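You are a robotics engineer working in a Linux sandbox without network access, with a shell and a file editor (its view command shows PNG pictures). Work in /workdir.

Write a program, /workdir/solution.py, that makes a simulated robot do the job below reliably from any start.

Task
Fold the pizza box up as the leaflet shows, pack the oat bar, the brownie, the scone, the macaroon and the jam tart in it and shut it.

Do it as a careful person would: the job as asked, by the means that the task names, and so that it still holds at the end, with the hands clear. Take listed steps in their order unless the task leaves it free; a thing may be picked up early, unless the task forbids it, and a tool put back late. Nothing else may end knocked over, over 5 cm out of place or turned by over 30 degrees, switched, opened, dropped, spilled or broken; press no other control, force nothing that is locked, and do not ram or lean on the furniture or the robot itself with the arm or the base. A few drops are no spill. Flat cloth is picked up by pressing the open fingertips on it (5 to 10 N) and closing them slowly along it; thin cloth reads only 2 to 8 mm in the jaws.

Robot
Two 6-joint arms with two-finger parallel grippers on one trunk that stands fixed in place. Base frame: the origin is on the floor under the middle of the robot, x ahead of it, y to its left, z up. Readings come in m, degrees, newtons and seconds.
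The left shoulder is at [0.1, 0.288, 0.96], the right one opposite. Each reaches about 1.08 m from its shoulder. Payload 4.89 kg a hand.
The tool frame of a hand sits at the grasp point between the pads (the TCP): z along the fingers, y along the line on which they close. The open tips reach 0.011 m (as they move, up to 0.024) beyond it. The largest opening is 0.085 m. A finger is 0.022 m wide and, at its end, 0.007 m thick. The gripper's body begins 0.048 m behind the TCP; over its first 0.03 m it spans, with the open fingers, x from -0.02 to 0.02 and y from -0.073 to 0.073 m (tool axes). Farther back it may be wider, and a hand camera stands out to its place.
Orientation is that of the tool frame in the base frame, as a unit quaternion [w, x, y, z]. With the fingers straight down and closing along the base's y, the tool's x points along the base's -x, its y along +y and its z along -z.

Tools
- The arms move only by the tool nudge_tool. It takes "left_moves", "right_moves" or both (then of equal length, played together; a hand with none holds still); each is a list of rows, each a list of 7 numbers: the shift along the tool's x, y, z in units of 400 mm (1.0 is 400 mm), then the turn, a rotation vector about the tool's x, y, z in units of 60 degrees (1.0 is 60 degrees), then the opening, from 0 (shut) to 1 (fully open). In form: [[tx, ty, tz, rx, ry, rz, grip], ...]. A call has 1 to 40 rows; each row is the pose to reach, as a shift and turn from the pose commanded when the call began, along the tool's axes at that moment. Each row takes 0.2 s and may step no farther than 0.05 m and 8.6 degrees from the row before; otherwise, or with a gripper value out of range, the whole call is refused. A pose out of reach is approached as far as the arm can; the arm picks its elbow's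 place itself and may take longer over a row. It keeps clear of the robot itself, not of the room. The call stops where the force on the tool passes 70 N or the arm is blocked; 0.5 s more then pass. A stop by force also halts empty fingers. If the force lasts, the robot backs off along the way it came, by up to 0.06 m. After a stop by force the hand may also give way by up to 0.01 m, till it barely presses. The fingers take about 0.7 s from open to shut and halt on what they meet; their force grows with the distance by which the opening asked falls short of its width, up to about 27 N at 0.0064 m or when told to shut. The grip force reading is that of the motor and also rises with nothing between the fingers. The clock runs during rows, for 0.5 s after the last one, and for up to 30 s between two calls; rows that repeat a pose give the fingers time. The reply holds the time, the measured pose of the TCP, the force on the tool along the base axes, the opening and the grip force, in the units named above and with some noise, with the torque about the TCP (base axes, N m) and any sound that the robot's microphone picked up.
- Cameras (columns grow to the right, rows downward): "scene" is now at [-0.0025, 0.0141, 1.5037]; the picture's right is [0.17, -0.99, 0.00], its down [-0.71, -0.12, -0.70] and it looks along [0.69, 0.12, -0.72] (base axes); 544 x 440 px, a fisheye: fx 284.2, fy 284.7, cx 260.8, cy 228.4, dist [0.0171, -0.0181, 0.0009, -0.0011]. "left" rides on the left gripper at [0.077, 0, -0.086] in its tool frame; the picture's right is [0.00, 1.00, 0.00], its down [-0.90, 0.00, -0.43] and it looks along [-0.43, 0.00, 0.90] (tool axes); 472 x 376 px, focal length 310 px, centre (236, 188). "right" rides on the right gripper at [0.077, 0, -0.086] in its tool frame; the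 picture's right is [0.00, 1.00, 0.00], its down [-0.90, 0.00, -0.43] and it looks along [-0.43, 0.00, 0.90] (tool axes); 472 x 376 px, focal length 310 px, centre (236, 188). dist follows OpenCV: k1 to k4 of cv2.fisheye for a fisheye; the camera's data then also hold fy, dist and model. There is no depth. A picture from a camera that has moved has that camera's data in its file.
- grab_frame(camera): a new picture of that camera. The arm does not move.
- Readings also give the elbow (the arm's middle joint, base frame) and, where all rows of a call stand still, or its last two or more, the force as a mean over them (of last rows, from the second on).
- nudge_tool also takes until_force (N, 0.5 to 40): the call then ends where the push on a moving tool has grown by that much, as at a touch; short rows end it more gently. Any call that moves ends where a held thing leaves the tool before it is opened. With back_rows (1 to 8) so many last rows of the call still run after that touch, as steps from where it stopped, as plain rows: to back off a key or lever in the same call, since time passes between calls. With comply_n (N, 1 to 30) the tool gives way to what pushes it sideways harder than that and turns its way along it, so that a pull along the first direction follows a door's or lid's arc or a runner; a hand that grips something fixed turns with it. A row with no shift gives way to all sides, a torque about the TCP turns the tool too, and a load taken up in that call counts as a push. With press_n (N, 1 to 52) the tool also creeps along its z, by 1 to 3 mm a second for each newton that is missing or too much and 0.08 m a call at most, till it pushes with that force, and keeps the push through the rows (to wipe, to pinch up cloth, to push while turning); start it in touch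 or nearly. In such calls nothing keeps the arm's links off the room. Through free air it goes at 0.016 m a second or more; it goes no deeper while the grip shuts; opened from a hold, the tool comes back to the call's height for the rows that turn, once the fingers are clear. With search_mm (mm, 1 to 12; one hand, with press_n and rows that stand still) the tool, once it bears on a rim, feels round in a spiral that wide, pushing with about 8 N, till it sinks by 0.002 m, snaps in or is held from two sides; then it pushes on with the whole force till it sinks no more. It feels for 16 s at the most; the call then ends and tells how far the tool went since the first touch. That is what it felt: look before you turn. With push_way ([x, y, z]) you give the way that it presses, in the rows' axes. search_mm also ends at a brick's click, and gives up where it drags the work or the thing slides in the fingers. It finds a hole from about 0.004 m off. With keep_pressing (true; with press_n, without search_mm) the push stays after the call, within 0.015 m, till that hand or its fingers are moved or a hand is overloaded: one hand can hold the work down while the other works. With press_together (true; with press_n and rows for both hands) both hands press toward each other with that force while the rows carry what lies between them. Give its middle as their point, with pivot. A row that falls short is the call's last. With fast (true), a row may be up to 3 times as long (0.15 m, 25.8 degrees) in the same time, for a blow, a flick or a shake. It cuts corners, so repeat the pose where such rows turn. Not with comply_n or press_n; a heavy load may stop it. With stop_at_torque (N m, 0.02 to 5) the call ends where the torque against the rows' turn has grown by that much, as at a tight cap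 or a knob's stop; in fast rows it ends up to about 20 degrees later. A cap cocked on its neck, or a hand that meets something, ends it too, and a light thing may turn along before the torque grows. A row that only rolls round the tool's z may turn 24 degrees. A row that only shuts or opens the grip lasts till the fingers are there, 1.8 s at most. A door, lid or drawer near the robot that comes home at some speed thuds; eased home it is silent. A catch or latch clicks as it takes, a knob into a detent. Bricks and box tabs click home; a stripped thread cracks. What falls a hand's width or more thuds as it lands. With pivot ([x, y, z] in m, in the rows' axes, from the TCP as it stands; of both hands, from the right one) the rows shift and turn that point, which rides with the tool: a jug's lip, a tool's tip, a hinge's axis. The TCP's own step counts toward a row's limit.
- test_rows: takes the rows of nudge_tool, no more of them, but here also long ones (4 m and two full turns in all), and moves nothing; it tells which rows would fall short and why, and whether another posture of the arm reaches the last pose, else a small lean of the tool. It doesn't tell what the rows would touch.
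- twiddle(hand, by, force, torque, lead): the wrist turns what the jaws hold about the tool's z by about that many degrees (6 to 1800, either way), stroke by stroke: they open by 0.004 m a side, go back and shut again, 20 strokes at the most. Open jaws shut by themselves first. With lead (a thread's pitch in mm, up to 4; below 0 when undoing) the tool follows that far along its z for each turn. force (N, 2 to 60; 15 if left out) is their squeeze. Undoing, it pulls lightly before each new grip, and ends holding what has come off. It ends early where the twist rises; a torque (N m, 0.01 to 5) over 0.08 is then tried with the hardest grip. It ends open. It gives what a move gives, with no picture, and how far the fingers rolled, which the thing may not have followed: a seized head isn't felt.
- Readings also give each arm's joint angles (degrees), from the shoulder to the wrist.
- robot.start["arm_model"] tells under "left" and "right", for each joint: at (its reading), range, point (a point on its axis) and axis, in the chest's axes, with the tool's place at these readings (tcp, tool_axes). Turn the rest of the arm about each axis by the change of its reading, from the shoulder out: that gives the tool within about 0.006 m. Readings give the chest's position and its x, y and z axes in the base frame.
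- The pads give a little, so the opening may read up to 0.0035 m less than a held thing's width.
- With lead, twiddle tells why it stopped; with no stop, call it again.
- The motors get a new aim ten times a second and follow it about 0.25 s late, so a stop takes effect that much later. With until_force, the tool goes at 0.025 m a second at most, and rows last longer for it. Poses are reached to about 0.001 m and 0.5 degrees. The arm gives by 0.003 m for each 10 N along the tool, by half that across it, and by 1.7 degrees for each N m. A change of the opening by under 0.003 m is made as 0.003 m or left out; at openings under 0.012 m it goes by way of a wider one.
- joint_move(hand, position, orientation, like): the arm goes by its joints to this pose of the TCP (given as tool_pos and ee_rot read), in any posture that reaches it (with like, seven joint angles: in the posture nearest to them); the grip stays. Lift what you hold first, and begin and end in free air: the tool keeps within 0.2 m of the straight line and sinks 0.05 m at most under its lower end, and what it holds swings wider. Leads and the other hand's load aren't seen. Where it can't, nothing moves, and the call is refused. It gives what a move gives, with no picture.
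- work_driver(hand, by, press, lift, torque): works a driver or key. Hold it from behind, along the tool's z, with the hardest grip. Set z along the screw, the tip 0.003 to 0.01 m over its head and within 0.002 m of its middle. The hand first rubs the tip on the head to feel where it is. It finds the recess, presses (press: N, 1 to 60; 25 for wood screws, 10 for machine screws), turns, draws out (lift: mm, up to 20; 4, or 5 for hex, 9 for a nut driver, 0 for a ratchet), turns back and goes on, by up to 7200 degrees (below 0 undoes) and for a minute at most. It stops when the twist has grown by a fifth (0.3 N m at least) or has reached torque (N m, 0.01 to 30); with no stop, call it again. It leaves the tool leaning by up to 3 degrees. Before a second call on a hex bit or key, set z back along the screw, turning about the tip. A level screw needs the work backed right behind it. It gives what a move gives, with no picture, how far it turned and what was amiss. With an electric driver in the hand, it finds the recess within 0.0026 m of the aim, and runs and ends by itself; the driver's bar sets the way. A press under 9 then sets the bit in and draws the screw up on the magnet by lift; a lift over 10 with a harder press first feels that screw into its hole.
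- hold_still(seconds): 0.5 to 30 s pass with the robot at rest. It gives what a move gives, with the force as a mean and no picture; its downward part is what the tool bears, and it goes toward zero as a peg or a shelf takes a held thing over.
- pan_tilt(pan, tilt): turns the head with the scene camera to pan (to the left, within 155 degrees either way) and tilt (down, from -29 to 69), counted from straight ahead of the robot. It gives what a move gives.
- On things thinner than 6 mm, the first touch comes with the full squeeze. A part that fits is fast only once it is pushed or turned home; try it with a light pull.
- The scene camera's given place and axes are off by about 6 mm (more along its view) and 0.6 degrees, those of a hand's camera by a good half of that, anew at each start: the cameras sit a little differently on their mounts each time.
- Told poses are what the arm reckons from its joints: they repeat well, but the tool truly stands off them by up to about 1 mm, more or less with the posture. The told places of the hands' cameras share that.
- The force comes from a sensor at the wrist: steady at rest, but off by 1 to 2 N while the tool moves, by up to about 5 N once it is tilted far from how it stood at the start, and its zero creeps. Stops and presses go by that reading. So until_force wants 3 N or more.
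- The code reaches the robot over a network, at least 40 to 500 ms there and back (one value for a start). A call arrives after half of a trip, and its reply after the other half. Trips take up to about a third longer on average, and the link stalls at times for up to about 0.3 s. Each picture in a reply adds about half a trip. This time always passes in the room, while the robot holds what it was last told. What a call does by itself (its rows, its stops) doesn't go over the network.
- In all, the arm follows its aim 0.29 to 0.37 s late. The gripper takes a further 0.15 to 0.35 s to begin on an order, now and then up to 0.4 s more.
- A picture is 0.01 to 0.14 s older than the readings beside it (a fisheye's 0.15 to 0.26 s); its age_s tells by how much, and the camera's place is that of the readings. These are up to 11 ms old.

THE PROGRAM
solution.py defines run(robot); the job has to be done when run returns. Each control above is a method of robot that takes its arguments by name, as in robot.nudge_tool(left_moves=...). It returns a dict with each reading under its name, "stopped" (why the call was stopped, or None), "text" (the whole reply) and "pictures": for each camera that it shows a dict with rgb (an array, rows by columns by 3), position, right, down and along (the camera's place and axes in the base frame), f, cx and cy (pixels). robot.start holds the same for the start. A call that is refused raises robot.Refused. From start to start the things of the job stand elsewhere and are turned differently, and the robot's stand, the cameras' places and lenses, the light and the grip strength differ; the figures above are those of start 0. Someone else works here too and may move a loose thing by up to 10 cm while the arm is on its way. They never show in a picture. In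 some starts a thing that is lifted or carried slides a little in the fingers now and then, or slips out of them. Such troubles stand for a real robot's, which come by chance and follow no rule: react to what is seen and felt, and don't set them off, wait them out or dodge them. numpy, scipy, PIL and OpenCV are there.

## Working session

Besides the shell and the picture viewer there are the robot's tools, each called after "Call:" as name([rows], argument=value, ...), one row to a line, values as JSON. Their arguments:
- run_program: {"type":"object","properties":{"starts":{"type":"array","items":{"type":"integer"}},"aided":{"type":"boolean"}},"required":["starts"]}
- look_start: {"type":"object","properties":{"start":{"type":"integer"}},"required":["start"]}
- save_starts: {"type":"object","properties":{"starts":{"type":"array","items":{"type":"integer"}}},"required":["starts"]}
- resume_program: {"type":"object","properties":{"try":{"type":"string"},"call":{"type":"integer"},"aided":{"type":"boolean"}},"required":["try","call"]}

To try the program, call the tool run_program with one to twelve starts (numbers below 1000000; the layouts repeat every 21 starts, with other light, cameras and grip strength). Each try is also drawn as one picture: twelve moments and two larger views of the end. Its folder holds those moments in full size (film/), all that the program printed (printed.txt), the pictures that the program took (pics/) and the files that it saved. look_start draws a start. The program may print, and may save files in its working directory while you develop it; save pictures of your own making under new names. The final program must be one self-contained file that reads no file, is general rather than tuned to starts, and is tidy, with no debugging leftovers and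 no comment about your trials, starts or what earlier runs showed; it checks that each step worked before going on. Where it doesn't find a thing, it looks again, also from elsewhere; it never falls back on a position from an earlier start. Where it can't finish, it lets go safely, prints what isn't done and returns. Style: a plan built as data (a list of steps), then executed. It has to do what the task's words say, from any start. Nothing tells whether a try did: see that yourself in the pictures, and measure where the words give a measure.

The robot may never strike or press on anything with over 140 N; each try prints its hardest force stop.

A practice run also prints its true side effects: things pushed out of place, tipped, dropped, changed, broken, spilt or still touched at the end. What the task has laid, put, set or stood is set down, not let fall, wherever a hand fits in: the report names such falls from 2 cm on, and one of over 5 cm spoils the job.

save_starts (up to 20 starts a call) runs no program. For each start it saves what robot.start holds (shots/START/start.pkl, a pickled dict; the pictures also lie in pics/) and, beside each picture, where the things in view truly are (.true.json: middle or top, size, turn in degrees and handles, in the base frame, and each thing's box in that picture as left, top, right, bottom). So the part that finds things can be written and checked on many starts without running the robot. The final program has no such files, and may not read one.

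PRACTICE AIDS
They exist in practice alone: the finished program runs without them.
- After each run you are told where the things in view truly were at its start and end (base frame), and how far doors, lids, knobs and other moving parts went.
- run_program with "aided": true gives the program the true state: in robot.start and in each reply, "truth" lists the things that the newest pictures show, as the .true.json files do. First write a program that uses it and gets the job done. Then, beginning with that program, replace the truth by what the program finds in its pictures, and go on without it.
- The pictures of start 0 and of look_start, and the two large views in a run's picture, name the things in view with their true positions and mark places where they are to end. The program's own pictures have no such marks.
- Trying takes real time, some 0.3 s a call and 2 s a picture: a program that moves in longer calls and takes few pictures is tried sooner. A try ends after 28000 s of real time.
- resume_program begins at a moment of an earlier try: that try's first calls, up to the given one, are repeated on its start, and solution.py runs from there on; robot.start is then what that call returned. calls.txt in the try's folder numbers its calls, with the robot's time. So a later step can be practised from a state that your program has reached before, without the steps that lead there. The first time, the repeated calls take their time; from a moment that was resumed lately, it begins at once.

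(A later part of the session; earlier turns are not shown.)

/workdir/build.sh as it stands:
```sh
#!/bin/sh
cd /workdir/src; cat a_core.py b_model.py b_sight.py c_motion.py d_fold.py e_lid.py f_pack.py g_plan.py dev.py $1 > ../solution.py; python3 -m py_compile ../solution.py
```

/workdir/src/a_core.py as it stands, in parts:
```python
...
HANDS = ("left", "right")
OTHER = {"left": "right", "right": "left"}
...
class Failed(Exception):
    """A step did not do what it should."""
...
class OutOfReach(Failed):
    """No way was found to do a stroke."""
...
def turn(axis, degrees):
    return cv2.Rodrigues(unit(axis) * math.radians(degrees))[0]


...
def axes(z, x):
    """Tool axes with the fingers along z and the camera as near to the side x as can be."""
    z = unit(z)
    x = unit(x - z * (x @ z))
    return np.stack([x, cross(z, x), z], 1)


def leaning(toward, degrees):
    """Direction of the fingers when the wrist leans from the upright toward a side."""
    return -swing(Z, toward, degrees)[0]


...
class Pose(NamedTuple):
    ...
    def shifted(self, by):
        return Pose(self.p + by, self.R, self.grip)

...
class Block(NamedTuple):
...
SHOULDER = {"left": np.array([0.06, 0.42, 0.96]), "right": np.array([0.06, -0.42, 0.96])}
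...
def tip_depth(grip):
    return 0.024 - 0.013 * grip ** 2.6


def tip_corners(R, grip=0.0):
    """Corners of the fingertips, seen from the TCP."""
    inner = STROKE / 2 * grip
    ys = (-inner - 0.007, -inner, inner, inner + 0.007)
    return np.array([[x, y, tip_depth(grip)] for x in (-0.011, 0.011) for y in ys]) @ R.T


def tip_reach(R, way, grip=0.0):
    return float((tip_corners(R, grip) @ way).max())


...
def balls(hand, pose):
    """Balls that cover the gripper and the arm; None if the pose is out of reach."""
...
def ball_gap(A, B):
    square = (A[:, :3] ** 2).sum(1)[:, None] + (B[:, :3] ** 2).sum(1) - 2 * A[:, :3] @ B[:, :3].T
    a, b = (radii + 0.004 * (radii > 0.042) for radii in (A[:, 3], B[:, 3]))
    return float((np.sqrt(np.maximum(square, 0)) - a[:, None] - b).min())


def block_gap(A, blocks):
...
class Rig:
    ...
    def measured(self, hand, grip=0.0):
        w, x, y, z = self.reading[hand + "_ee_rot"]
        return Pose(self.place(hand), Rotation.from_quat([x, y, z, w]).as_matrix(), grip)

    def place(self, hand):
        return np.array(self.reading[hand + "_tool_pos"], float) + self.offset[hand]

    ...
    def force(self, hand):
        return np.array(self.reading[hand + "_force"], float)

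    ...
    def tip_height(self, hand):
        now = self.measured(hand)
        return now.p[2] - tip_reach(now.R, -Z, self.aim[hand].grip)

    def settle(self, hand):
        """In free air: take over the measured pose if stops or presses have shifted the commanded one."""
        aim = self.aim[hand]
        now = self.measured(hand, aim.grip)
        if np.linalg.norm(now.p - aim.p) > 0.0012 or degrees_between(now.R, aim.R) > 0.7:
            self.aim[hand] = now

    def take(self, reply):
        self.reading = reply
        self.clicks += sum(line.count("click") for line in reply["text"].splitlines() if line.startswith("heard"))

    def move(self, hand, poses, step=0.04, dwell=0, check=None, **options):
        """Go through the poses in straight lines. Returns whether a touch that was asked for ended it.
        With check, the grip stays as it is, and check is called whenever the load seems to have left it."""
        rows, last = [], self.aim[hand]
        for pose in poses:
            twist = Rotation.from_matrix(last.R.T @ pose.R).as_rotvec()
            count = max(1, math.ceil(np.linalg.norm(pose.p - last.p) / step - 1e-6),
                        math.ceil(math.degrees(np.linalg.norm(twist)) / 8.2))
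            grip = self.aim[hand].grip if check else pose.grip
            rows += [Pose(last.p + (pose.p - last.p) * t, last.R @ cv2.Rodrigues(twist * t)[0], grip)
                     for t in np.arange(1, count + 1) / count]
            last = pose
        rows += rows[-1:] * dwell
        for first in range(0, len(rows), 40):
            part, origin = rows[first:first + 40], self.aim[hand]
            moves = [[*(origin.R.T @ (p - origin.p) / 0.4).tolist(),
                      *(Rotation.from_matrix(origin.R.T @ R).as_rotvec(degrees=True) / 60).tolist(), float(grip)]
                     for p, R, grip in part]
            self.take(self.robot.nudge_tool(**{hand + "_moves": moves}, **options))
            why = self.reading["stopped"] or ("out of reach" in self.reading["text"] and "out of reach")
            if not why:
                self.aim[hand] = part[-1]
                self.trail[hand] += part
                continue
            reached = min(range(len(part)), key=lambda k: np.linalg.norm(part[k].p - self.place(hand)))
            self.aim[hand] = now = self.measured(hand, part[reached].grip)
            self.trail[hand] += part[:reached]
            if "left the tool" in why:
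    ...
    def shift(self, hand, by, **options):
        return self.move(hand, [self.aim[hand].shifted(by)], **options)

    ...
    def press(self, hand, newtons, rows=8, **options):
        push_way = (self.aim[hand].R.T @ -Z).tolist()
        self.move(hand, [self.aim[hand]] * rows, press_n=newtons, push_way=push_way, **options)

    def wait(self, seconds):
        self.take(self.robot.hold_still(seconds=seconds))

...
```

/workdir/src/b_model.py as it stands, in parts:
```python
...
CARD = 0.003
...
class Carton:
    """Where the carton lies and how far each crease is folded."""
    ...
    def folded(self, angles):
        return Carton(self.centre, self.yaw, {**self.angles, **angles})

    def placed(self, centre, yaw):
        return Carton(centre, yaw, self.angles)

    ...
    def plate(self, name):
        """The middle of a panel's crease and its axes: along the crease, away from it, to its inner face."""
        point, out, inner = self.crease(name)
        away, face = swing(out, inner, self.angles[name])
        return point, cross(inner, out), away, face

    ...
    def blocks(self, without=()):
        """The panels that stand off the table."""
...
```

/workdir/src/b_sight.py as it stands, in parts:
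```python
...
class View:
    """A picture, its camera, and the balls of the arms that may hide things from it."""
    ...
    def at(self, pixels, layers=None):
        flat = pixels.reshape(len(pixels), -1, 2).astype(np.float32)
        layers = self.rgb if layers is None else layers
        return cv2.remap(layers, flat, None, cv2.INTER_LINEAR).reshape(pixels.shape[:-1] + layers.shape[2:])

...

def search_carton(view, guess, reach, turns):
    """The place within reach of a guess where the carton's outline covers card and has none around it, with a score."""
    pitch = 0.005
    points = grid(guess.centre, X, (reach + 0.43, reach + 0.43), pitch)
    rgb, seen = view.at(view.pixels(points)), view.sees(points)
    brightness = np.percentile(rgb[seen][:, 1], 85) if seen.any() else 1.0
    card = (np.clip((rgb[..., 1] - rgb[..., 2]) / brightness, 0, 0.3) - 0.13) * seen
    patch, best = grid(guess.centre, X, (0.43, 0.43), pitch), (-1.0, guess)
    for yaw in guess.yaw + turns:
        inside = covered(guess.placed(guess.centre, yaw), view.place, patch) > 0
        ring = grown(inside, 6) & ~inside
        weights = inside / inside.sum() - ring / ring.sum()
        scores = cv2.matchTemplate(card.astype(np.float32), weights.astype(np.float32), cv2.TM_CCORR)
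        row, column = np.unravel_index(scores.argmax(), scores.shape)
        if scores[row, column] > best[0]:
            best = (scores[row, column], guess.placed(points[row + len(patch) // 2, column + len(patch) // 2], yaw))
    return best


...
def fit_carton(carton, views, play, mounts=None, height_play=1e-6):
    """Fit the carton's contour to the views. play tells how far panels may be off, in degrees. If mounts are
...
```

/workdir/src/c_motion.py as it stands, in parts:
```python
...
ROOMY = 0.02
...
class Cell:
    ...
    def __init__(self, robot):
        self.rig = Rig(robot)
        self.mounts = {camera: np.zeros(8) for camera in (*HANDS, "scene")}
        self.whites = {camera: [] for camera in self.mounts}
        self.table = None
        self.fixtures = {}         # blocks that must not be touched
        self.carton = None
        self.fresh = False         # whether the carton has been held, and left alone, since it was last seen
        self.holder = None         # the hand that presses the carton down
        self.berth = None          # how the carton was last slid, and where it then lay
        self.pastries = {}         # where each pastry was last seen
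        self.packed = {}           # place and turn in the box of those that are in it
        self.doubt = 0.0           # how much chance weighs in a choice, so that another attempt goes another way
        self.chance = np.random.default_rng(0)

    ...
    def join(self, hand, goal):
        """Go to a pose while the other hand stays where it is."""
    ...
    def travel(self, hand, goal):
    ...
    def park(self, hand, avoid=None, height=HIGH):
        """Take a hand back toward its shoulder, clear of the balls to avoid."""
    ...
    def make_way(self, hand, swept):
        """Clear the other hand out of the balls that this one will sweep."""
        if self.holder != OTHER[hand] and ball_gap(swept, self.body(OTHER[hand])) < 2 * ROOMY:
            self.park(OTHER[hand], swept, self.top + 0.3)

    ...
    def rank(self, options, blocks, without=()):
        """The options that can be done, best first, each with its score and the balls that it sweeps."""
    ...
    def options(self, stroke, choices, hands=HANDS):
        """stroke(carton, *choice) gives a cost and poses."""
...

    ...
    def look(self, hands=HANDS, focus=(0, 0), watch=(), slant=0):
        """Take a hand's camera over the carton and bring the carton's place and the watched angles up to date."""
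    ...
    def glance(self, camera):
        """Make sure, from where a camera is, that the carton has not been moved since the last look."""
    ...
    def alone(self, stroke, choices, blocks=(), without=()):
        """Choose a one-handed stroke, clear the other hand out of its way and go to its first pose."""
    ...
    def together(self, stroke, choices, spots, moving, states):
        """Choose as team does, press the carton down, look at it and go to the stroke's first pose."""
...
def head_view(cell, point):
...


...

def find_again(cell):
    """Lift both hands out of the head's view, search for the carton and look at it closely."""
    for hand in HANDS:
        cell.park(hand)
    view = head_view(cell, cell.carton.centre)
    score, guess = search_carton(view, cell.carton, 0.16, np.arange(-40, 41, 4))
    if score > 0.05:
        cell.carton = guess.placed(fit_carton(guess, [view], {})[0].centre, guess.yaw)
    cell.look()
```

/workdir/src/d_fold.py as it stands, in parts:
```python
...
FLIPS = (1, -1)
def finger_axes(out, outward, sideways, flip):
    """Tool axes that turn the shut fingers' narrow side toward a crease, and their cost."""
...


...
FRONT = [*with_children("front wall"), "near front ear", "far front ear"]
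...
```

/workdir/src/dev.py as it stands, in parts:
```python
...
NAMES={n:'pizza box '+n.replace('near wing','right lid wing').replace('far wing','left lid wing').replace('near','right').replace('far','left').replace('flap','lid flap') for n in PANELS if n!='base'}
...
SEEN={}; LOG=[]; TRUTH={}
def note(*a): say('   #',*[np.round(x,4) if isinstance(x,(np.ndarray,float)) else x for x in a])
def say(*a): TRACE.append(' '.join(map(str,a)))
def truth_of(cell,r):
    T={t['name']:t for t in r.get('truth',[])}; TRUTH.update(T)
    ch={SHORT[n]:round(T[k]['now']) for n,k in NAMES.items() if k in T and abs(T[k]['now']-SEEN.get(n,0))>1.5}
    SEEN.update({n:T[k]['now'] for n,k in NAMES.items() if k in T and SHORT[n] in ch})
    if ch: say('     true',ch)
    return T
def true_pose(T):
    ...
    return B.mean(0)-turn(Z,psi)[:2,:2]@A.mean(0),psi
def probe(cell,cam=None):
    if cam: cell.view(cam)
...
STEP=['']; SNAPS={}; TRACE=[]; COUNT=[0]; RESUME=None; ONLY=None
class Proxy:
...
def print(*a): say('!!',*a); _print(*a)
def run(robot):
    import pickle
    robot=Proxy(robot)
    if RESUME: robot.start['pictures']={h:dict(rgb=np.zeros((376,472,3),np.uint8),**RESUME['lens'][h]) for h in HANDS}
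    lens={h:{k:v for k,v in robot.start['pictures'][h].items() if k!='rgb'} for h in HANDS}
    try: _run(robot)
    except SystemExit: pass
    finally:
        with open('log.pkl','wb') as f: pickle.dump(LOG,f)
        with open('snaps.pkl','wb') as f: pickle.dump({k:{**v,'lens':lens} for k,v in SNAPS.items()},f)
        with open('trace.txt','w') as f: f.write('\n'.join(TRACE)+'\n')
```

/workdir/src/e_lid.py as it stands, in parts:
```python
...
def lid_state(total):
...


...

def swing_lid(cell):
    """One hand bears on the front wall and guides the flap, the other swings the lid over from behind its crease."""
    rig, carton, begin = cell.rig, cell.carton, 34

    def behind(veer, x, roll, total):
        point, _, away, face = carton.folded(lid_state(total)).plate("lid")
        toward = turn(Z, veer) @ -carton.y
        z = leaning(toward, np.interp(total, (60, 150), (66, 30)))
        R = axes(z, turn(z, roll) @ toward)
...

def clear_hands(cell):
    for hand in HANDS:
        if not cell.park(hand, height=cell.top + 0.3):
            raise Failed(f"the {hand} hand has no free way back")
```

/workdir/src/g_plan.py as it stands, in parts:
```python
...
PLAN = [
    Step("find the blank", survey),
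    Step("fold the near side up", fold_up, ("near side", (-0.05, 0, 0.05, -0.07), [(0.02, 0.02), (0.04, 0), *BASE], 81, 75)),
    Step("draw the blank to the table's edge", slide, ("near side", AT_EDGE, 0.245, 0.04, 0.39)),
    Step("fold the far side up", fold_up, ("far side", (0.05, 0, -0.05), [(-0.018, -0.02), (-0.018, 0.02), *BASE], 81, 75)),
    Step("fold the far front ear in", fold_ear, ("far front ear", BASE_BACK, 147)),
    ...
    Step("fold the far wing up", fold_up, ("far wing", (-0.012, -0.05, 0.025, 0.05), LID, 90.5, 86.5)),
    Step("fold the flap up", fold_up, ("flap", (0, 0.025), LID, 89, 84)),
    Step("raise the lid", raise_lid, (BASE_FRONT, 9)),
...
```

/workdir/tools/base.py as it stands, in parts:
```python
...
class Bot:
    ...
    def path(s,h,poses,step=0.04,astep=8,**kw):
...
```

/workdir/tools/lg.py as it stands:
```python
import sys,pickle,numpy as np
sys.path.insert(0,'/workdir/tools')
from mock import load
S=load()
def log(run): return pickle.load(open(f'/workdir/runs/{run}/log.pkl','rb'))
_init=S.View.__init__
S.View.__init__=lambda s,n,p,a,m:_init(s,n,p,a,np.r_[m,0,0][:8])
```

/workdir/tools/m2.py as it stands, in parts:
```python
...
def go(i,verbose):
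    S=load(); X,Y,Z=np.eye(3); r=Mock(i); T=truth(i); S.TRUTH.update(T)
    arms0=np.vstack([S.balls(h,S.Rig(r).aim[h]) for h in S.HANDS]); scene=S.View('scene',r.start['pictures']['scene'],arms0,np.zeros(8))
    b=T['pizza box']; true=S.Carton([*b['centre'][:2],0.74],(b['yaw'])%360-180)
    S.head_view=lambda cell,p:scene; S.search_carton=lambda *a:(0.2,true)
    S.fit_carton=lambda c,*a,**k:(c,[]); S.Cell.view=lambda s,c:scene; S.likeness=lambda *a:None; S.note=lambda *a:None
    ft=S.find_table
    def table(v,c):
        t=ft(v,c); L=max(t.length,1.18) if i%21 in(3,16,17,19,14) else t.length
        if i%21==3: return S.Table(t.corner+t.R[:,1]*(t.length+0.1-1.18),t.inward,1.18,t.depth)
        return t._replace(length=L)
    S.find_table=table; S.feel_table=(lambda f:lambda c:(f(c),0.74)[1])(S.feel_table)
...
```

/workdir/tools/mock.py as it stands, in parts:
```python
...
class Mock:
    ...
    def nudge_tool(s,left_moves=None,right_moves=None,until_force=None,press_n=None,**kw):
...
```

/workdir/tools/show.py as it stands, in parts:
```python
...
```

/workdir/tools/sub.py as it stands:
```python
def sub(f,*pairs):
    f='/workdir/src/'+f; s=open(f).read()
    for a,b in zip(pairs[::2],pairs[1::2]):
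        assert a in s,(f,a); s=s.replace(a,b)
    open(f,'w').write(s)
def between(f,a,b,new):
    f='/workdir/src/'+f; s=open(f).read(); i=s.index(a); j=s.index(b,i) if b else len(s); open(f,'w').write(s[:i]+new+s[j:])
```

View /workdir/view/a.png

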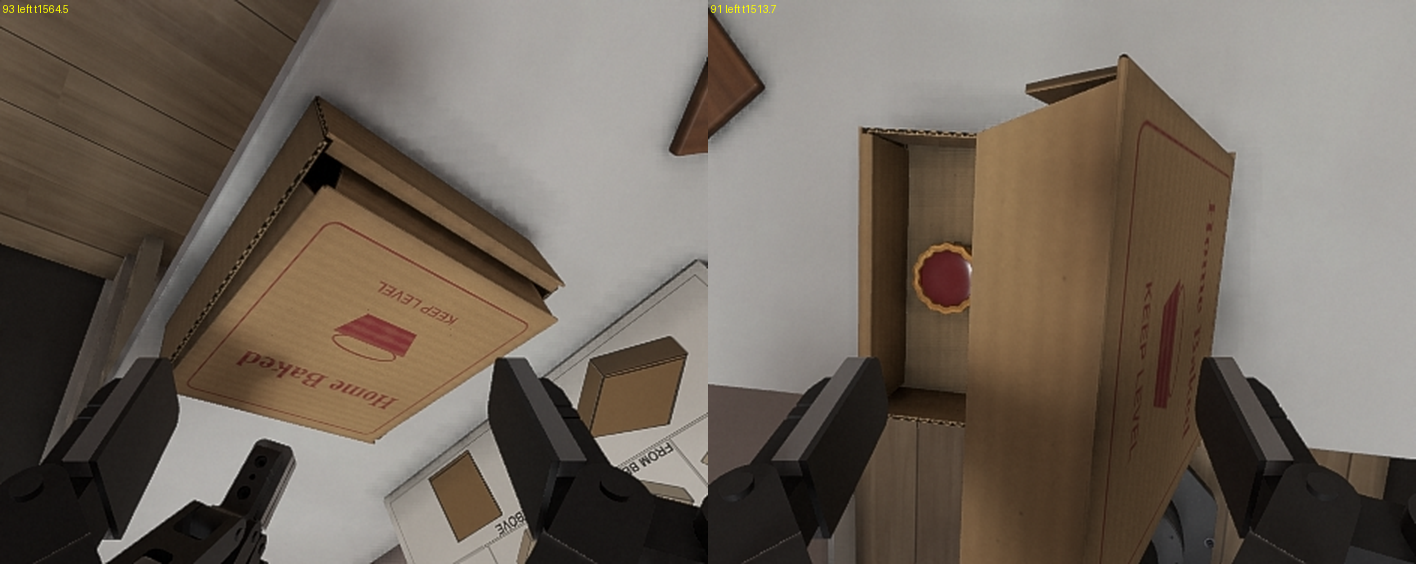

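```bash
cd /workdir && cp -r src /tmp/src_before_tuck && python3 - <<'E'
import sys; sys.path.insert(0,'tools')
from sub import *
between('e_lid.py','def swing_lid(cell):','def clear_hands',
'''HELD_TO = 146                  # how far the lid is swung while the other hand bears on the front wall
TUCKING = range(163, 171)      # the part of its swing in which the flap passes that wall's top
AJAR = [{"back wall": wall, "lid": lid} for wall, lid in ((37, 0), (43, 20), (52, 54), (65, 35), (78, 60), (88, 80), (90, 90))]


def shut_by(carton):
    return carton.angles["back wall"] + carton.angles["lid"]


def press_home(cell, hand):
    """With a fingertip on the lid: push it down to its stop, draw it forward and give its creases time to set."""
    rig = cell.rig
    rig.press(hand, 12)
    note("home", rig.tip_height(hand) - cell.top, rig.force(hand))
    probe(cell, "scene")
    if variant(1): rig.shift(hand, 0.004 * cell.carton.y, step=0.001)
    rig.wait(9)
    probe(cell, "scene")
    rig.shift(hand, 0.06 * Z, step=0.006)
    probe(cell, "scene")
    cell.carton = cell.carton.folded({**lid_state(180), "near wing": 88, "far wing": 88, "flap": 90})


def swing_lid(cell):
    """One hand swings the lid over from behind its crease; the other bears on the front wall, then tucks the flap in."""
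    rig, carton = cell.rig, cell.carton
    bent = carton.angles["lid"] if carton.angles["lid"] > 15 else 0
    begin = min(bent + max(carton.angles["back wall"] - 10, 34), HELD_TO - 3)

    def swung(total):
        return carton.folded({"back wall": min(total - bent, 90), "lid": max(total - 90, bent)})

    def behind(veer, x, roll, total):
        point, _, away, face = swung(total).plate("lid")
        toward = turn(Z, veer) @ -carton.y
        z = leaning(toward, np.interp(total, (60, 150), (66, 30)))
        R = axes(z, turn(z, roll) @ toward)
        corners = tip_corners(R)
        p = point + 0.05 * away - face * CARD / 2 - corners[np.argmax(corners @ face)]
        return Pose(p + carton.x * (x - (p + R[:, 2] * tip_depth(0) - carton.centre) @ carton.x), R)

    def push(_, veer, x, roll, back):
        arc = [behind(veer, x, roll, total) for total in np.linspace(begin, 180, 6)]
        return 0.0001 * (abs(veer) + abs(roll)) + 0.05 * (abs(x) + back), [arc[0].shifted(-back * carton.y), *arc]

    def guide(_, x, lean, sideways, flip):
        """Above the front wall, on it, standing off, against the flap as it comes down, and away."""
        down = leaning(carton.y, lean)
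        R = axes(down + carton.x * math.tan(math.radians(sideways)), flip * carton.y)
        tips = R[:, 2] * tip_depth(0)
        on_wall = Pose(carton.at(x, 0.096, 0.053) - tips - down * (tip_reach(R, down) - tips @ down), R)
        inner = tips - 0.011 * flip * R[:, 0] - 0.007 * abs(R[2, 1]) * Z
        tuck = []
        for total in TUCKING:
            crease = swung(total).crease("flap")[0] - carton.centre
            drop = min(0.026, crease[2] - 0.056 - 0.015 * math.tan(math.radians(lean)))
            tuck.append(Pose(carton.at(x, crease @ carton.y + CARD / 2 - 0.12 * drop, crease[2] - drop) - inner, R))
        poses = [on_wall.shifted(0.05 * Z), on_wall, tuck[0].shifted(0.042 * carton.y), *tuck,
                 tuck[-1].shifted(0.02 * carton.y + 0.015 * Z), on_wall.shifted(0.05 * Z + 0.02 * carton.y)]
        return 0.0002 * abs(sideways) + 0.0003 * abs(lean - 24) + 0.05 * abs(x) + 0.02 * (flip < 0), poses

    def clears_lid(hood):
        meetings = [(1, HELD_TO - 12, ()), (1, HELD_TO, ()), (2, HELD_TO + 8, ()), (2, TUCKING[0], ()), (3, TUCKING[0], ["flap"])]
        return all(block_gap(balls(hood.hand, hood.poses[k])[4:], swung(total).blocks([*FRONT, *touched])) > 0.001
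                   for k, total, touched in meetings)

    hand = min(HANDS, key=lambda hand: SHOULDER[hand] @ carton.y)
    pushes = cell.options(push, [(0, -20, 20, -35, 35, -50, 50), (0, -0.04, 0.04), (0, -30, 30), (0.04, 0.07, 0.1)], [hand])
    pushes = [entry for entry in cell.rank(pushes, []) if block_gap(balls(hand, entry[1].poses[0]), carton.blocks()) > 0.006]
    guides = cell.options(guide, [(0, -0.045, 0.045), (24, 18, 30), (0, 15, -15, 28, -28, 40), FLIPS], [OTHER[hand]])
    guides = [entry for entry in cell.rank(guides, []) if clears_lid(entry[1])]
    pairs = [(a[0] + b[0] + 1.5 * min(gap, ROOMY), a[1], b[1], a[2])
             for a, b in itertools.product(pushes, guides) if (gap := ball_gap(a[2], b[2])) > 0.005]
    if not pairs:
        raise OutOfReach("the hands cannot both get at the lid")
    _, pusher, hood, swept = max(pairs, key=lambda pair: pair[0])
    above, on_wall, standing_off, *tuck, loose, away = hood.poses
    note("lid", pusher.choice, hood.choice, len(pushes), len(guides), len(pairs))

    def swing_on(start, end):
        arc = [behind(*pusher.choice[:3], total) for total in np.linspace(start, end, 2 + int(end - start) // 3)]
        if rig.move(hand, arc, dwell=1, until_force=20):
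            raise Failed("the lid catches on something")
        note("swung", end, rig.force(hand))
        probe(cell, "scene")

    cell.make_way(hand, swept)
    cell.travel(hand, pusher.poses[0])
    cell.join(hood.hand, above)
    cell.glance(hood.hand)
    rig.move(hood.hand, [on_wall.shifted(0.003 * Z)], step=0.02)
    rig.press(hood.hand, 22, keep_pressing=True)
    note("hood", hood.hand, rig.place(hood.hand) - on_wall.p)
    if abs(rig.place(hood.hand)[2] - on_wall.p[2] + 0.002) > 0.004:
        raise Failed("the guiding hand missed the front wall")
    rig.move(hand, pusher.poses[1:2], step=0.012)
    swing_on(begin, HELD_TO)
    rig.shift(hood.hand, 0.012 * Z + 0.006 * carton.y, step=0.006)
    rig.settle(hood.hand)
    rig.move(hood.hand, [standing_off], step=0.015)
    swing_on(HELD_TO, TUCKING[0])
    rig.move(hood.hand, tuck[:1], step=0.005, dwell=1)
    probe(cell, "scene")
    rig.move_both({hand: [behind(*pusher.choice[:3], total) for total in TUCKING], hood.hand: tuck})
    note("tucked", rig.force(hand), rig.force(hood.hand))
    probe(cell, "scene")
    probe(cell, hood.hand)
    rig.move(hood.hand, [loose, away], step=0.012)
    swing_on(TUCKING[-1], 179)
    press_home(cell, hand)


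def press_lid(cell):
    """Push home a lid that stands ajar with its flap tucked in."""
    def stroke(carton, *lean):
        R, cost = finger_axes(carton.y, *lean)
        point, _, away, face = carton.plate("lid")
        pose = Pose(point + 0.1 * away - 0.006 * face - R[:, 2] * tip_depth(0) * [1, 1, 0] + Z * tip_reach(R, -Z), R)
        return cost, [pose.shifted(0.06 * Z), pose]

    hand, _, _, poses = cell.alone(stroke, [(0, -15, 15, -30), (0, -15, 15, -30, 30), FLIPS])
    cell.rig.move(hand, poses[1:], step=0.01)
    press_home(cell, hand)


def shut_lid(cell):
    cell.unsure = AJAR
    cell.look(focus=(0, -0.02), watch=AJAR)
    if shut_by(cell.carton) < 160:
        swing_lid(cell)
    else:
        press_lid(cell)
    cell.rig.wait(5)
    cell.look(watch=AJAR[::-1], slant=40)
    if shut_by(cell.carton) < 177 or cell.carton.angles["back wall"] < 83:
        raise Failed("the lid did not stay shut")
    probe(cell, "scene"); cell.rig.wait(20); probe(cell, "scene")


''')
sub('a_core.py','''            moves = [[*(origin.R.T @ (p - origin.p) / 0.4).tolist(),
                      *(Rotation.from_matrix(origin.R.T @ R).as_rotvec(degrees=True) / 60).tolist(), float(grip)]
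                     for p, R, grip in part]
            self.take(self.robot.nudge_tool(**{hand + "_moves": moves}, **options))
''','''            self.take(self.robot.nudge_tool(**{hand + "_moves": self.rows(hand, part)}, **options))
''','part, origin = rows[first:first + 40], self.aim[hand]','part = rows[first:first + 40]',
'''    def move(self, hand, poses''','''    def rows(self, hand, poses):
        origin = self.aim[hand]
        return [[*(origin.R.T @ (p - origin.p) / 0.4).tolist(),
                 *(Rotation.from_matrix(origin.R.T @ R).as_rotvec(degrees=True) / 60).tolist(), float(grip)]
                for p, R, grip in poses]

    def move_both(self, ways):
        """Take both hands, in step, through poses that lie close together."""
        self.take(self.robot.nudge_tool(**{hand + "_moves": self.rows(hand, poses) for hand, poses in ways.items()}))
        for hand, poses in ways.items():
            self.aim[hand] = self.measured(hand, poses[-1].grip) if self.reading["stopped"] else poses[-1]
            self.trail[hand] += poses
        if self.reading["stopped"]:
            raise Failed(f"the hands were stopped: {self.reading['stopped']}")

    def move(self, hand, poses''')
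sub('c_motion.py','''        self.pastries = {}  ''','''        self.unsure = []           # other angles that its panels may have sprung to
        self.pastries = {}  ''')
between('c_motion.py','def find_again(cell):','','''def find_again(cell):
    """Lift both hands out of the head's view, search for the carton and look at it closely."""
    for hand in HANDS:
        cell.park(hand)
    view = head_view(cell, cell.carton.centre)
    score, guess = max((search_carton(view, cell.carton.folded(angles), 0.16, np.arange(-40, 41, 4), [cell.fixtures["board"]])
                        for angles in [{}, *cell.unsure]), key=lambda entry: entry[0])
    note("again", round(score, 3), guess.centre - cell.carton.centre, guess.yaw - cell.carton.yaw)
    if score > 0.05:
        cell.carton = guess.placed(fit_carton(guess, [view], {})[0].centre, guess.yaw)
    cell.look(watch=cell.unsure)
''')
sub('b_sight.py','def search_carton(view, guess, reach, turns):','def search_carton(view, guess, reach, turns, others=()):',
'''    brightness = np.percentile''','''    for centre, R, half, _ in others:
        seen &= (np.abs((points - centre) @ R)[..., :2] > half[:2] + 0.01).any(-1)
    brightness = np.percentile''')
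sub('dev.py','def probe(cell,cam=None):','''VAR=[0]
def variant(k): return (VAR[0]>>k)&1
def probe(cell,cam=None):''',"    robot=Proxy(robot)\n","""    robot=Proxy(robot); VAR[0]=int(np.asarray(robot.start['pictures']['left']['rgb'],np.int64).sum()%4) if not RESUME else 3; say('variant',VAR[0])
    for k,s in enumerate(PLAN):
        if s.says=='fold the flap up' and variant(0): PLAN[k]=s._replace(arguments=(*s.arguments[:3],79,73))
""")
sub('g_plan.py','LID, 89, 84)','LID, 71, 64)')
E
./build.sh; python3 - <<'E'
import sys; sys.path.insert(0,'/workdir/tools')
from lg import *
import time
for run,ks in (('051_start121',(88,91,95)),('051_start105',(86,91)),('051_start125',(82,88,91)),('051_start114',(84,89,92,95)),('051_start108',(79,)),('051_start119',None),('051_start112',None)):
    L=log(run)
    if ks is None: ks=[k for k,e in enumerate(L) if e['camera']=='scene' and k>8][:3]
    for k in ks:
        e=L[k]
        if e['camera']!='scene': print(run,k,'not scene'); continue
        v=S.View('scene',e['picture'],e['arms'],e['mount']); c=S.Carton(*e['carton']); b=S.Block(*e['fixtures']['board'])
        tp=S.true_pose(e['truth']); t0=time.time()
        uns=S.AJAR if e['step'].startswith('shut') else []
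        out=[]
        for others in ([],[b]):
            res=[S.search_carton(v,c.folded(a),0.16,np.arange(-40,41,4),others) for a in [{},*uns]]
            sc,g=max(res,key=lambda r:r[0]); f=S.fit_carton(g,[v],{})[0]
            out.append((round(sc,3),(round(g.angles['back wall']),round(g.angles['lid'])),tp and ((g.centre[:2]-tp[0])*1000).round().tolist(),tp and ((f.centre[:2]-tp[0])*1000).round().tolist(),tp and round(g.yaw-tp[1])))
        print(run,k,out,[e['truth'].get(S.NAMES[n],{}).get('now') for n in('back wall','lid')],round(time.time()-t0,1))
E
```

```text
051_start121 88 [(np.float32(0.078), (52, 54), None, None, None), (np.float32(0.073), (52, 54), None, None, None)] [None, None] 1.3
051_start121 91 [(np.float32(0.079), (52, 54), None, None, None), (np.float32(0.075), (52, 54), None, None, None)] [None, None] 1.3
051_start121 95 [(np.float32(0.058), (79, 59), None, None, None), (np.float32(0.056), (79, 59), None, None, None)] [None, None] 1.2
051_start105 86 [(np.float32(0.089), (53, 52), None, None, None), (np.float32(0.089), (53, 52), None, None, None)] [None, None] 1.2
051_start105 91 [(np.float32(0.089), (52, 54), None, None, None), (np.float32(0.089), (52, 54), None, None, None)] [None, None] 1.3
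051_start125 82 [(np.float32(0.073), (52, 54), None, None, None), (np.float32(0.07), (52, 54), None, None, None)] [None, None] 1.3
051_start125 88 [(np.float32(0.056), (43, 20), None, None, None), (np.float32(0.056), (43, 20), None, None, None)] [None, None] 1.3
051_start125 91 [(np.float32(0.056), (43, 20), None, None, None), (np.float32(0.056), (43, 20), None, None, None)] [None, None] 1.3
051_start114 84 [(np.float32(0.096), (52, 54), None, None, None), (np.float32(0.095), (52, 54), None, None, None)] [None, None] 1.3
051_start114 89 [(np.float32(0.095), (52, 54), None, None, None), (np.float32(0.093), (52, 54), None, None, None)] [None, None] 1.3
051_start114 92 [(np.float32(0.088), (65, 35), None, None, None), (np.float32(0.087), (65, 35), None, None, None)] [None, None] 1.3
051_start114 95 [(np.float32(0.092), (65, 35), None, None, None), (np.float32(0.092), (65, 35), None, None, None)] [None, None] 1.3
051_start108 79 [(np.float32(0.078), (35, 2), None, None, None), (np.float32(0.072), (35, 2), None, None, None)] [None, -0.7] 1.4
051_start119 9 [(np.float32(0.068), (0, 0), None, None, None), (np.float32(0.066), (0, 0), None, None, None)] [None, None] 0.3
051_start119 21 [(np.float32(0.054), (0, 0), None, None, None), (np.float32(0.054), (0, 0), None, None, None)] [None, None] 0.2
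051_start119 23 [(np.float32(0.054), (0, 0), None, None, None), (np.float32(0.054), (0, 0), None, None, None)] [None, None] 0.2
051_start112 23 [(np.float32(0.115), (0, 0), None, None, None), (np.float32(0.115), (0, 0), None, None, None)] [None, None] 0.3
051_start112 29 [(np.float32(0.114), (0, 0), None, None, None), (np.float32(0.113), (0, 0), None, None, None)] [None, None] 0.3
051_start112 32 [(np.float32(0.113), (0, 0), None, None, None), (np.float32(0.113), (0, 0), None, None, None)] [None, None] 0.3
```

```bash
cd /workdir && python3 - <<'E'
import sys; sys.path.insert(0,'/workdir/tools')
from lg import *
import time
for run,ks in (('051_start121',(88,91,95)),('051_start105',(86,91)),('051_start125',(82,88,91)),('051_start114',(84,89,92,95)),('051_start108',(79,)),('051_start119',None),('051_start112',None)):
    L=log(run)
    if ks is None: ks=[k for k,e in enumerate(L) if e['camera']=='scene' and k>8][:3]
    for k in ks:
        e=L[k]
        v=S.View('scene',e['picture'],e['arms'],e['mount']); c=S.Carton(*e['carton']); b=S.Block(*e['fixtures']['board'])
        tp=[S.true_pose(x['truth']) for x in L[k:] if S.true_pose(x['truth'])]; tp=tp[0] if tp else None
        uns=S.AJAR if e['step'].startswith('shut') else []
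        out=[]
        for others in ([],[b]):
            res=[S.search_carton(v,c.folded(a),0.16,np.arange(-40,41,4),others) for a in [{},*uns]]
            sc,g=max(res,key=lambda r:r[0]); f=S.fit_carton(g,[v],{})[0]
            out.append((round(float(sc),3),tp and ((g.centre[:2]-tp[0])*1000).round().tolist(),tp and ((f.centre[:2]-tp[0])*1000).round().tolist(),tp and round(g.yaw-tp[1])))
        print(run,k,out,[n.replace('pizza box','pb') for n in e['truth']][:8])
E
python3 tools/show.py 051_start121 view/a.png 2 1.3 88 91
```

```text
051_start121 88 [(0.078, [10.0, -1.0], [3.0, 2.0], 0), (0.073, [5.0, -1.0], [3.0, 2.0], 0)] ['pb', 'oat bar', 'pb inside', 'brownie', 'scone', 'macaroon', 'jam tart', 'pb lid flap']
051_start121 91 [(0.079, [6.0, 4.0], [5.0, 2.0], -6), (0.075, [6.0, 4.0], [5.0, 2.0], -6)] ['pb', 'oat bar', 'pb inside', 'brownie', 'scone', 'macaroon', 'jam tart', 'pb lid flap']
051_start121 95 [(0.058, [-5.0, 18.0], [-10.0, 11.0], 91), (0.056, [-10.0, 13.0], [-10.0, 11.0], 99)] ['pb', 'oat bar', 'pb inside', 'brownie', 'scone', 'macaroon', 'jam tart']
051_start105 86 [(0.089, [2.0, 0.0], [0.0, 2.0], 0), (0.089, [2.0, 0.0], [0.0, 2.0], 0)] ['pb', 'oat bar', 'pb inside', 'brownie', 'scone', 'macaroon', 'jam tart']
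051_start105 91 [(0.089, [2.0, 5.0], [0.0, 3.0], 0), (0.089, [2.0, 5.0], [0.0, 3.0], 0)] ['pb', 'oat bar', 'pb inside', 'brownie', 'scone', 'macaroon', 'jam tart']
051_start125 82 [(0.073, [5.0, 4.0], [5.0, -0.0], 4), (0.07, [10.0, -1.0], [5.0, -0.0], 4)] ['pb', 'oat bar', 'pb inside', 'brownie', 'scone', 'macaroon', 'jam tart']
051_start125 88 [(0.056, [30.0, 44.0], [36.0, 34.0], 8), (0.056, [30.0, 44.0], [36.0, 34.0], 8)] ['pb', 'oat bar', 'pb inside', 'brownie', 'scone', 'macaroon', 'jam tart']
051_start125 91 [(0.056, [30.0, 39.0], [35.0, 32.0], 8), (0.056, [35.0, 39.0], [35.0, 33.0], 8)] ['pb', 'oat bar', 'pb inside', 'brownie', 'scone', 'macaroon', 'jam tart']
051_start114 84 [(0.096, [1.0, 1.0], [1.0, 1.0], 0), (0.095, [1.0, 1.0], [1.0, 1.0], 0)] ['pb', 'oat bar', 'pb inside', 'brownie', 'scone', 'macaroon', 'jam tart']
051_start114 89 [(0.095, [1.0, 1.0], [1.0, 1.0], 0), (0.093, [1.0, 1.0], [1.0, 1.0], 0)] ['pb', 'oat bar', 'pb inside', 'brownie', 'scone', 'macaroon', 'jam tart']
051_start114 92 [(0.088, [1.0, -13.0], [1.0, -14.0], -4), (0.087, [1.0, -13.0], [1.0, -14.0], -4)] ['pb', 'oat bar', 'pb inside', 'brownie', 'scone', 'macaroon', 'jam tart']
051_start114 95 [(0.092, [4.0, -11.0], [1.0, -14.0], -4), (0.092, [4.0, -11.0], [1.0, -14.0], -4)] ['pb', 'oat bar', 'pb inside', 'brownie', 'scone', 'macaroon', 'jam tart']
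051_start108 79 [(0.078, [2.0, -1.0], [2.0, -0.0], 0), (0.072, [2.0, -6.0], [2.0, -0.0], 0)] ['pb', 'oat bar', 'pb inside', 'brownie', 'scone', 'macaroon', 'jam tart', 'pb lid flap']
051_start119 9 [(0.068, [6.0, 4.0], [0.0, -1.0], 0), (0.066, [1.0, -1.0], [0.0, -1.0], 0)] ['pb', 'oat bar', 'pb inside', 'brownie', 'scone', 'macaroon', 'jam tart']
051_start119 21 [(0.054, [-0.0, -1.0], [0.0, -0.0], 0), (0.054, [-0.0, -1.0], [0.0, -0.0], 0)] ['pb', 'oat bar', 'pb inside', 'brownie', 'scone', 'macaroon', 'jam tart']
051_start119 23 [(0.054, [1.0, -1.0], [0.0, -0.0], 0), (0.054, [1.0, -1.0], [0.0, -0.0], 0)] ['pb', 'oat bar', 'pb inside', 'brownie', 'scone', 'macaroon', 'jam tart']
051_start112 23 [(0.115, [1.0, -4.0], [-4.0, -30.0], 0), (0.115, [1.0, -4.0], [-4.0, -30.0], 0)] ['pb', 'oat bar', 'pb inside', 'brownie', 'scone', 'macaroon', 'jam tart']
051_start112 29 [(0.114, [0.0, -6.0], [-5.0, -28.0], 0), (0.113, [0.0, -6.0], [-5.0, -28.0], 0)] ['pb', 'oat bar', 'pb inside', 'brownie', 'scone', 'macaroon', 'jam tart']
051_start112 32 [(0.113, [-0.0, -7.0], [-5.0, -28.0], 0), (0.113, [-0.0, -7.0], [-5.0, -28.0], 0)] ['pb', 'oat bar', 'pb inside', 'brownie', 'scone', 'macaroon', 'jam tart']
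```

View /workdir/view/a.png

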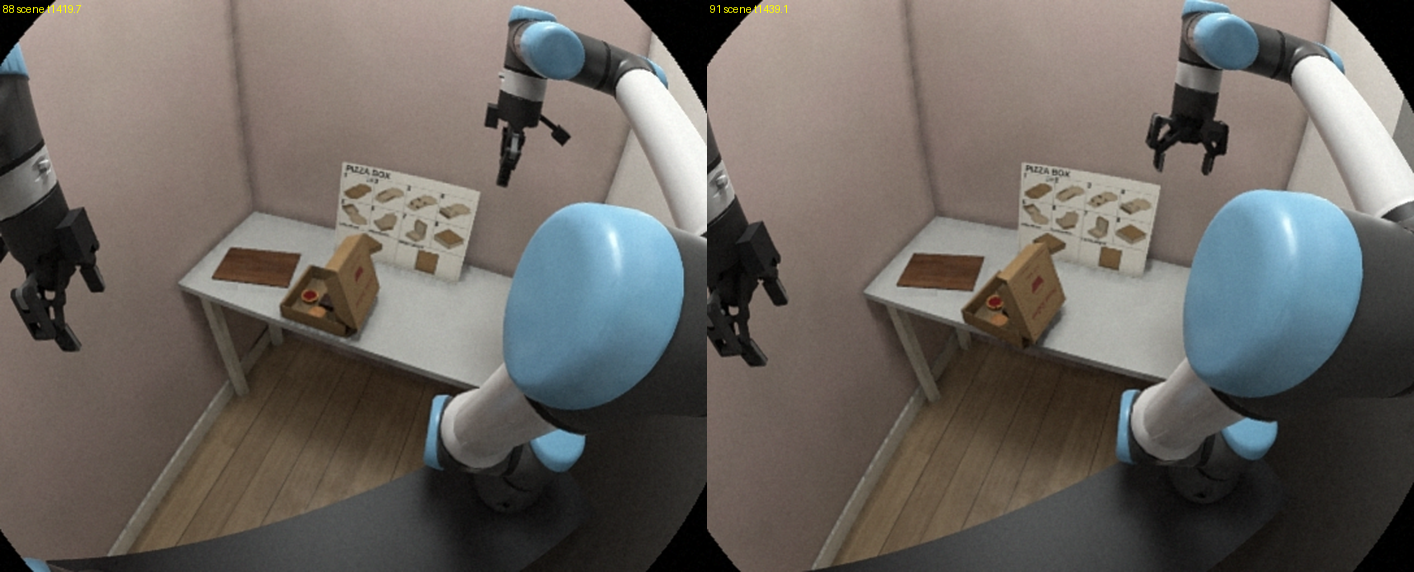

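```bash
cd /workdir && python3 - <<'E'
import sys; sys.path.insert(0,'tools')
from sub import *
sub('b_sight.py','def search_carton(view, guess, reach, turns, others=()):','def search_carton(view, guess, reach, turns):',
'''    for centre, R, half, _ in others:
        seen &= (np.abs((points - centre) @ R)[..., :2] > half[:2] + 0.01).any(-1)
''','')
sub('c_motion.py',', [cell.fixtures["board"]])\n                        for angles',')\n                        for angles')
sub('e_lid.py','''    probe(cell, "scene"); cell.rig.wait(20); probe(cell, "scene")''','''    probe(cell, "left"); probe(cell, "right"); cell.rig.wait(20); probe(cell, "left"); probe(cell, "right")''',
'''rig.force(hand))
    probe(cell, "scene")
    if variant''','''rig.force(hand))
    probe(cell, OTHER[hand])
    if variant''','''    rig.wait(9)
    probe(cell, "scene")
    rig.shift(hand, 0.06 * Z, step=0.006)
    probe(cell, "scene")''','''    rig.wait(9)
    probe(cell, OTHER[hand]); probe(cell, hand)
    rig.shift(hand, 0.06 * Z, step=0.006)
    probe(cell, OTHER[hand]); probe(cell, hand)''','''        probe(cell, "scene")

    cell.make_way''','''        probe(cell, hood.hand); probe(cell, hand)

    cell.make_way''','''dwell=1)
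    probe(cell, "scene")''','''dwell=1)
    probe(cell, hood.hand)''','''    probe(cell, "scene")
    probe(cell, hood.hand)''','''    probe(cell, hood.hand); probe(cell, hand)''')
sub('dev.py',"abs(T[k]['now']-SEEN.get(n,0))>1.5}","abs(T[k]['now']-SEEN.get(n,0))>(0.6 if STEP[0].startswith('shut') else 1.5)}")
E
for s in 112 105 111; do sed -n '/== roll the/,/== bring/p' runs/051_start$s/trace.txt | grep 'click_home\|# top\|!!\|# rolled' | cut -c1-260 | head -24; echo; done
```

```text
   # rolled left -0.02 0.0093 [0.3 3.9 4.4]
212 532.7 right let_go<click_home<roll_wall n3  p[0.6389, 0.0072, 0.7823] F[0.0, 0.3, -0.2] w0.042 g0.0 oF[-1.0, -0.0, 2.0] stopped in row 3 (right hand): the held thing left the tool; the commanded pose is now the measured one 
213 534.0 right let_go<click_home n3  p[0.6391, 0.0069, 0.8059] F[-0.3, -0.1, -0.2] w0.042 g0.0 oF[0.0, -0.0, -0.0]  
214 535.0 right rise<let_go<click_home n2  p[0.6385, 0.0068, 0.842] F[-0.3, 0.1, -0.1] w0.042 g0.0 oF[0.0, -0.0, -0.0]  
215 538.1 right join<click_home<roll_wall n12  p[0.7034, 0.1239, 0.8664] F[0.2, 0.1, 0.4] w0.0 g33.3 oF[-0.0, -0.0, 1.0]  
216 539.3 right click_home<roll_wall n3  p[0.7029, 0.124, 0.8245] F[-0.1, 0.1, 1.0] w0.0 g33.5 oF[0.0, 0.0, 1.0]  
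217 541.4 left grip<click_home<roll_wall n3  p[0.6122, 0.1321, 0.7821] F[0.4, -0.3, -0.7] w0.0093 g37.9 oF[0.0, -0.0, 1.0]  
218 543.6 right press<click_home<roll_wall n8 {'press_n': 30, 'keep_pressing': True} p[0.704, 0.1241, 0.8191] F[-6.2, -4.5, 28.8] w0.0 g34.0 oF[2.0, 1.0, -4.0]  
   # top 0 30 0.0028 0.0093 0
219 544.9 left grip<click_home<roll_wall n3  p[0.6125, 0.1324, 0.7813] F[2.6, 1.4, -3.4] w0.0093 g38.0 oF[-6.0, -5.0, 29.0]  
220 547.1 right press<click_home<roll_wall n8 {'press_n': 50, 'keep_pressing': True} p[0.7045, 0.1246, 0.8186] F[-12.5, -8.0, 50.3] w0.0 g33.4 oF[5.0, 2.0, -5.0]  
   # top 0 50 0.0023 0.0093 0
221 549.6 left grip<click_home<roll_wall n3  p[0.613, 0.1325, 0.7808] F[-0.1, 0.9, 0.1] w0.0111 g0.7 oF[-9.0, -4.0, 48.0]  ['heard: click, click']
222 552.0 right press<click_home<roll_wall n8 {'press_n': 52, 'keep_pressing': True} p[0.7078, 0.1225, 0.809] F[-0.8, -2.8, 5.1] w0.0009 g0.0 oF[1.0, 1.0, 0.0] stopped in row 8 (right hand): the force on the tool passed its limit at 70 N (the readings are from
!! roll the front wall over its ears and lock it: the right hand was stopped: stopped in row 8 (right hand): the force on the tool passed its limit at 70 N (the readings are from after the stop); the commanded pose is now the measured one
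   # rolled left -0.02 0.0 [ 0.6  0.7 -0.3]
!! roll the front wall over its ears and lock it: the inner wall did not roll over
   # rolled left -0.02 0.0 [0.7 0.4 0.4]
!! roll the front wall over its ears and lock it: the inner wall did not roll over
   # rolled left -0.02 0.0 [0.6 0.5 0.7]
!! roll the front wall over its ears and lock it: the inner wall did not roll over
   # rolled left -0.02 0.0 [0.7 0.8 0.4]
!! roll the front wall over its ears and lock it: the inner wall did not roll over
!! Not done: roll the front wall over its ears and lock it; bring the lid within reach of both hands; fold the back wall up; lay the lid on the table; fold the near wing up; fold the far wing up; fold the flap up; raise the lid; push the box fully onto the tab

   # rolled left 0.04 0.0092 [0.1 3.  4.6]
207 566.9 right let_go<click_home<roll_wall n3  p[0.6893, 0.0114, 0.7822] F[-1.8, 1.0, 0.5] w0.0424 g0.1 oF[-1.0, 0.0, 2.0] stopped in row 3 (right hand): the held thing left the tool; the commanded pose is now the measured one 
208 568.3 right let_go<click_home n3  p[0.689, 0.0115, 0.8055] F[-1.9, 0.6, 0.7] w0.0424 g0.0 oF[-1.0, 0.0, 0.0]  
209 569.6 right rise<let_go<click_home n2  p[0.6891, 0.0116, 0.8415] F[-2.4, 0.7, 0.4] w0.0424 g0.1 oF[-1.0, 0.0, -0.0]  
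210 576.5 right join<click_home<roll_wall n30  p[0.6312, 0.133, 0.8625] F[-1.3, -1.8, 0.4] w0.0 g36.5 oF[-1.0, -0.0, -0.0]  
211 577.9 right click_home<roll_wall n3  p[0.6313, 0.132, 0.8203] F[-2.0, -1.7, 0.4] w0.0 g36.1 oF[-1.0, -0.0, 1.0]  
212 580.2 left grip<click_home<roll_wall n3  p[0.7367, 0.1331, 0.7812] F[-0.7, 0.1, -0.7] w0.0092 g29.4 oF[-2.0, -1.0, 1.0]  
213 582.6 right press<click_home<roll_wall n8 {'press_n': 30, 'keep_pressing': True} p[0.6313, 0.133, 0.8162] F[-4.4, -5.2, 30.4] w0.0 g36.5 oF[2.0, 1.0, -4.0]  
   # top 0 30 0.0038 0.0092 0
214 584.1 left grip<click_home<roll_wall n3  p[0.7368, 0.1335, 0.7807] F[1.7, 1.6, -3.5] w0.0092 g29.9 oF[-4.0, -5.0, 30.0]  
215 586.5 right press<click_home<roll_wall n8 {'press_n': 50, 'keep_pressing': True} p[0.631, 0.1334, 0.8159] F[-6.6, -6.4, 50.4] w0.0 g35.9 oF[3.0, 2.0, -5.0]  
   # top 0 50 0.0035 0.0092 0
216 588.6 left grip<click_home<roll_wall n3  p[0.7368, 0.1338, 0.7818] F[0.7, 3.2, 0.0] w0.0104 g1.8 oF[-6.0, -5.0, 47.0]  ['heard: click, click']
217 591.1 right press<click_home<roll_wall n8 {'press_n': 52, 'keep_pressing': True} p[0.6314, 0.1339, 0.8125] F[-6.3, -4.1, 53.1] w0.0 g36.3 oF[2.0, 2.0, -0.0]  
   # top 0.125 52 0.0001 0.0108 2
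218 592.7 right click_home<roll_wall n4  p[0.6309, 0.1325, 0.8339] F[-1.2, -1.8, -0.2] w0.0 g36.2 oF[-1.0, 0.0, 0.0]  

   # rolled left -0.02 0.0093 [1.  5.2 6.4]
242 636.9 right let_go<click_home<roll_wall n3  p[0.6373, 0.0097, 0.7831] F[0.3, -0.7, -0.5] w0.0415 g0.1 oF[0.0, -0.0, 3.0] stopped in row 3 (right hand): the held thing left the tool; the commanded pose is now the measured one 
243 638.3 right let_go<click_home n3  p[0.637, 0.0095, 0.8061] F[-0.1, -1.1, -0.6] w0.0415 g0.0 oF[1.0, -0.0, 0.0]  
244 639.5 right rise<let_go<click_home n2  p[0.637, 0.0096, 0.8415] F[0.5, -0.8, -0.4] w0.0415 g0.1 oF[2.0, -0.0, 0.0]  
245 642.6 right join<click_home<roll_wall n12  p[0.7008, 0.1273, 0.866] F[1.0, -0.2, -0.1] w0.0 g28.0 oF[2.0, -0.0, 0.0]  
246 644.0 right click_home<roll_wall n3  p[0.7028, 0.127, 0.8251] F[0.8, -0.6, 0.0] w0.0 g28.5 oF[2.0, -0.0, 0.0]  
247 646.3 left grip<click_home<roll_wall n3  p[0.6083, 0.1319, 0.7817] F[1.7, 0.4, 0.3] w0.0093 g27.3 oF[1.0, -0.0, 0.0]  
248 648.7 right press<click_home<roll_wall n8 {'press_n': 30, 'keep_pressing': True} p[0.7031, 0.1272, 0.8197] F[-4.8, -3.3, 29.3] w0.0 g24.6 oF[4.0, 1.0, 0.0]  
   # top 0 30 0.0031 0.0093 0
249 650.1 left grip<click_home<roll_wall n3  p[0.6087, 0.1324, 0.781] F[4.1, 1.4, 0.2] w0.0093 g28.2 oF[-4.0, -4.0, 29.0]  
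250 652.5 right press<click_home<roll_wall n8 {'press_n': 50, 'keep_pressing': True} p[0.7036, 0.1277, 0.8193] F[-10.9, -6.8, 50.9] w0.0 g25.2 oF[7.0, 2.0, 0.0]  
   # top 0 50 0.0027 0.0093 0
251 655.0 left grip<click_home<roll_wall n3  p[0.6095, 0.1323, 0.7807] F[2.2, 2.3, 0.1] w0.0105 g0.9 oF[-9.0, -4.0, 48.0]  ['heard: click, click']
252 657.4 right press<click_home<roll_wall n8 {'press_n': 52, 'keep_pressing': True} p[0.7047, 0.1279, 0.816] F[-7.8, -4.6, 51.3] w0.0 g25.1 oF[2.0, 2.0, -0.0]  
   # top 0.125 52 -0.0006 0.0105 2
253 658.9 right click_home<roll_wall n4  p[0.7026, 0.1271, 0.839] F[0.9, -0.4, -0.2] w0.0 g27.5 oF[2.0, -0.0, -1.0]  
```

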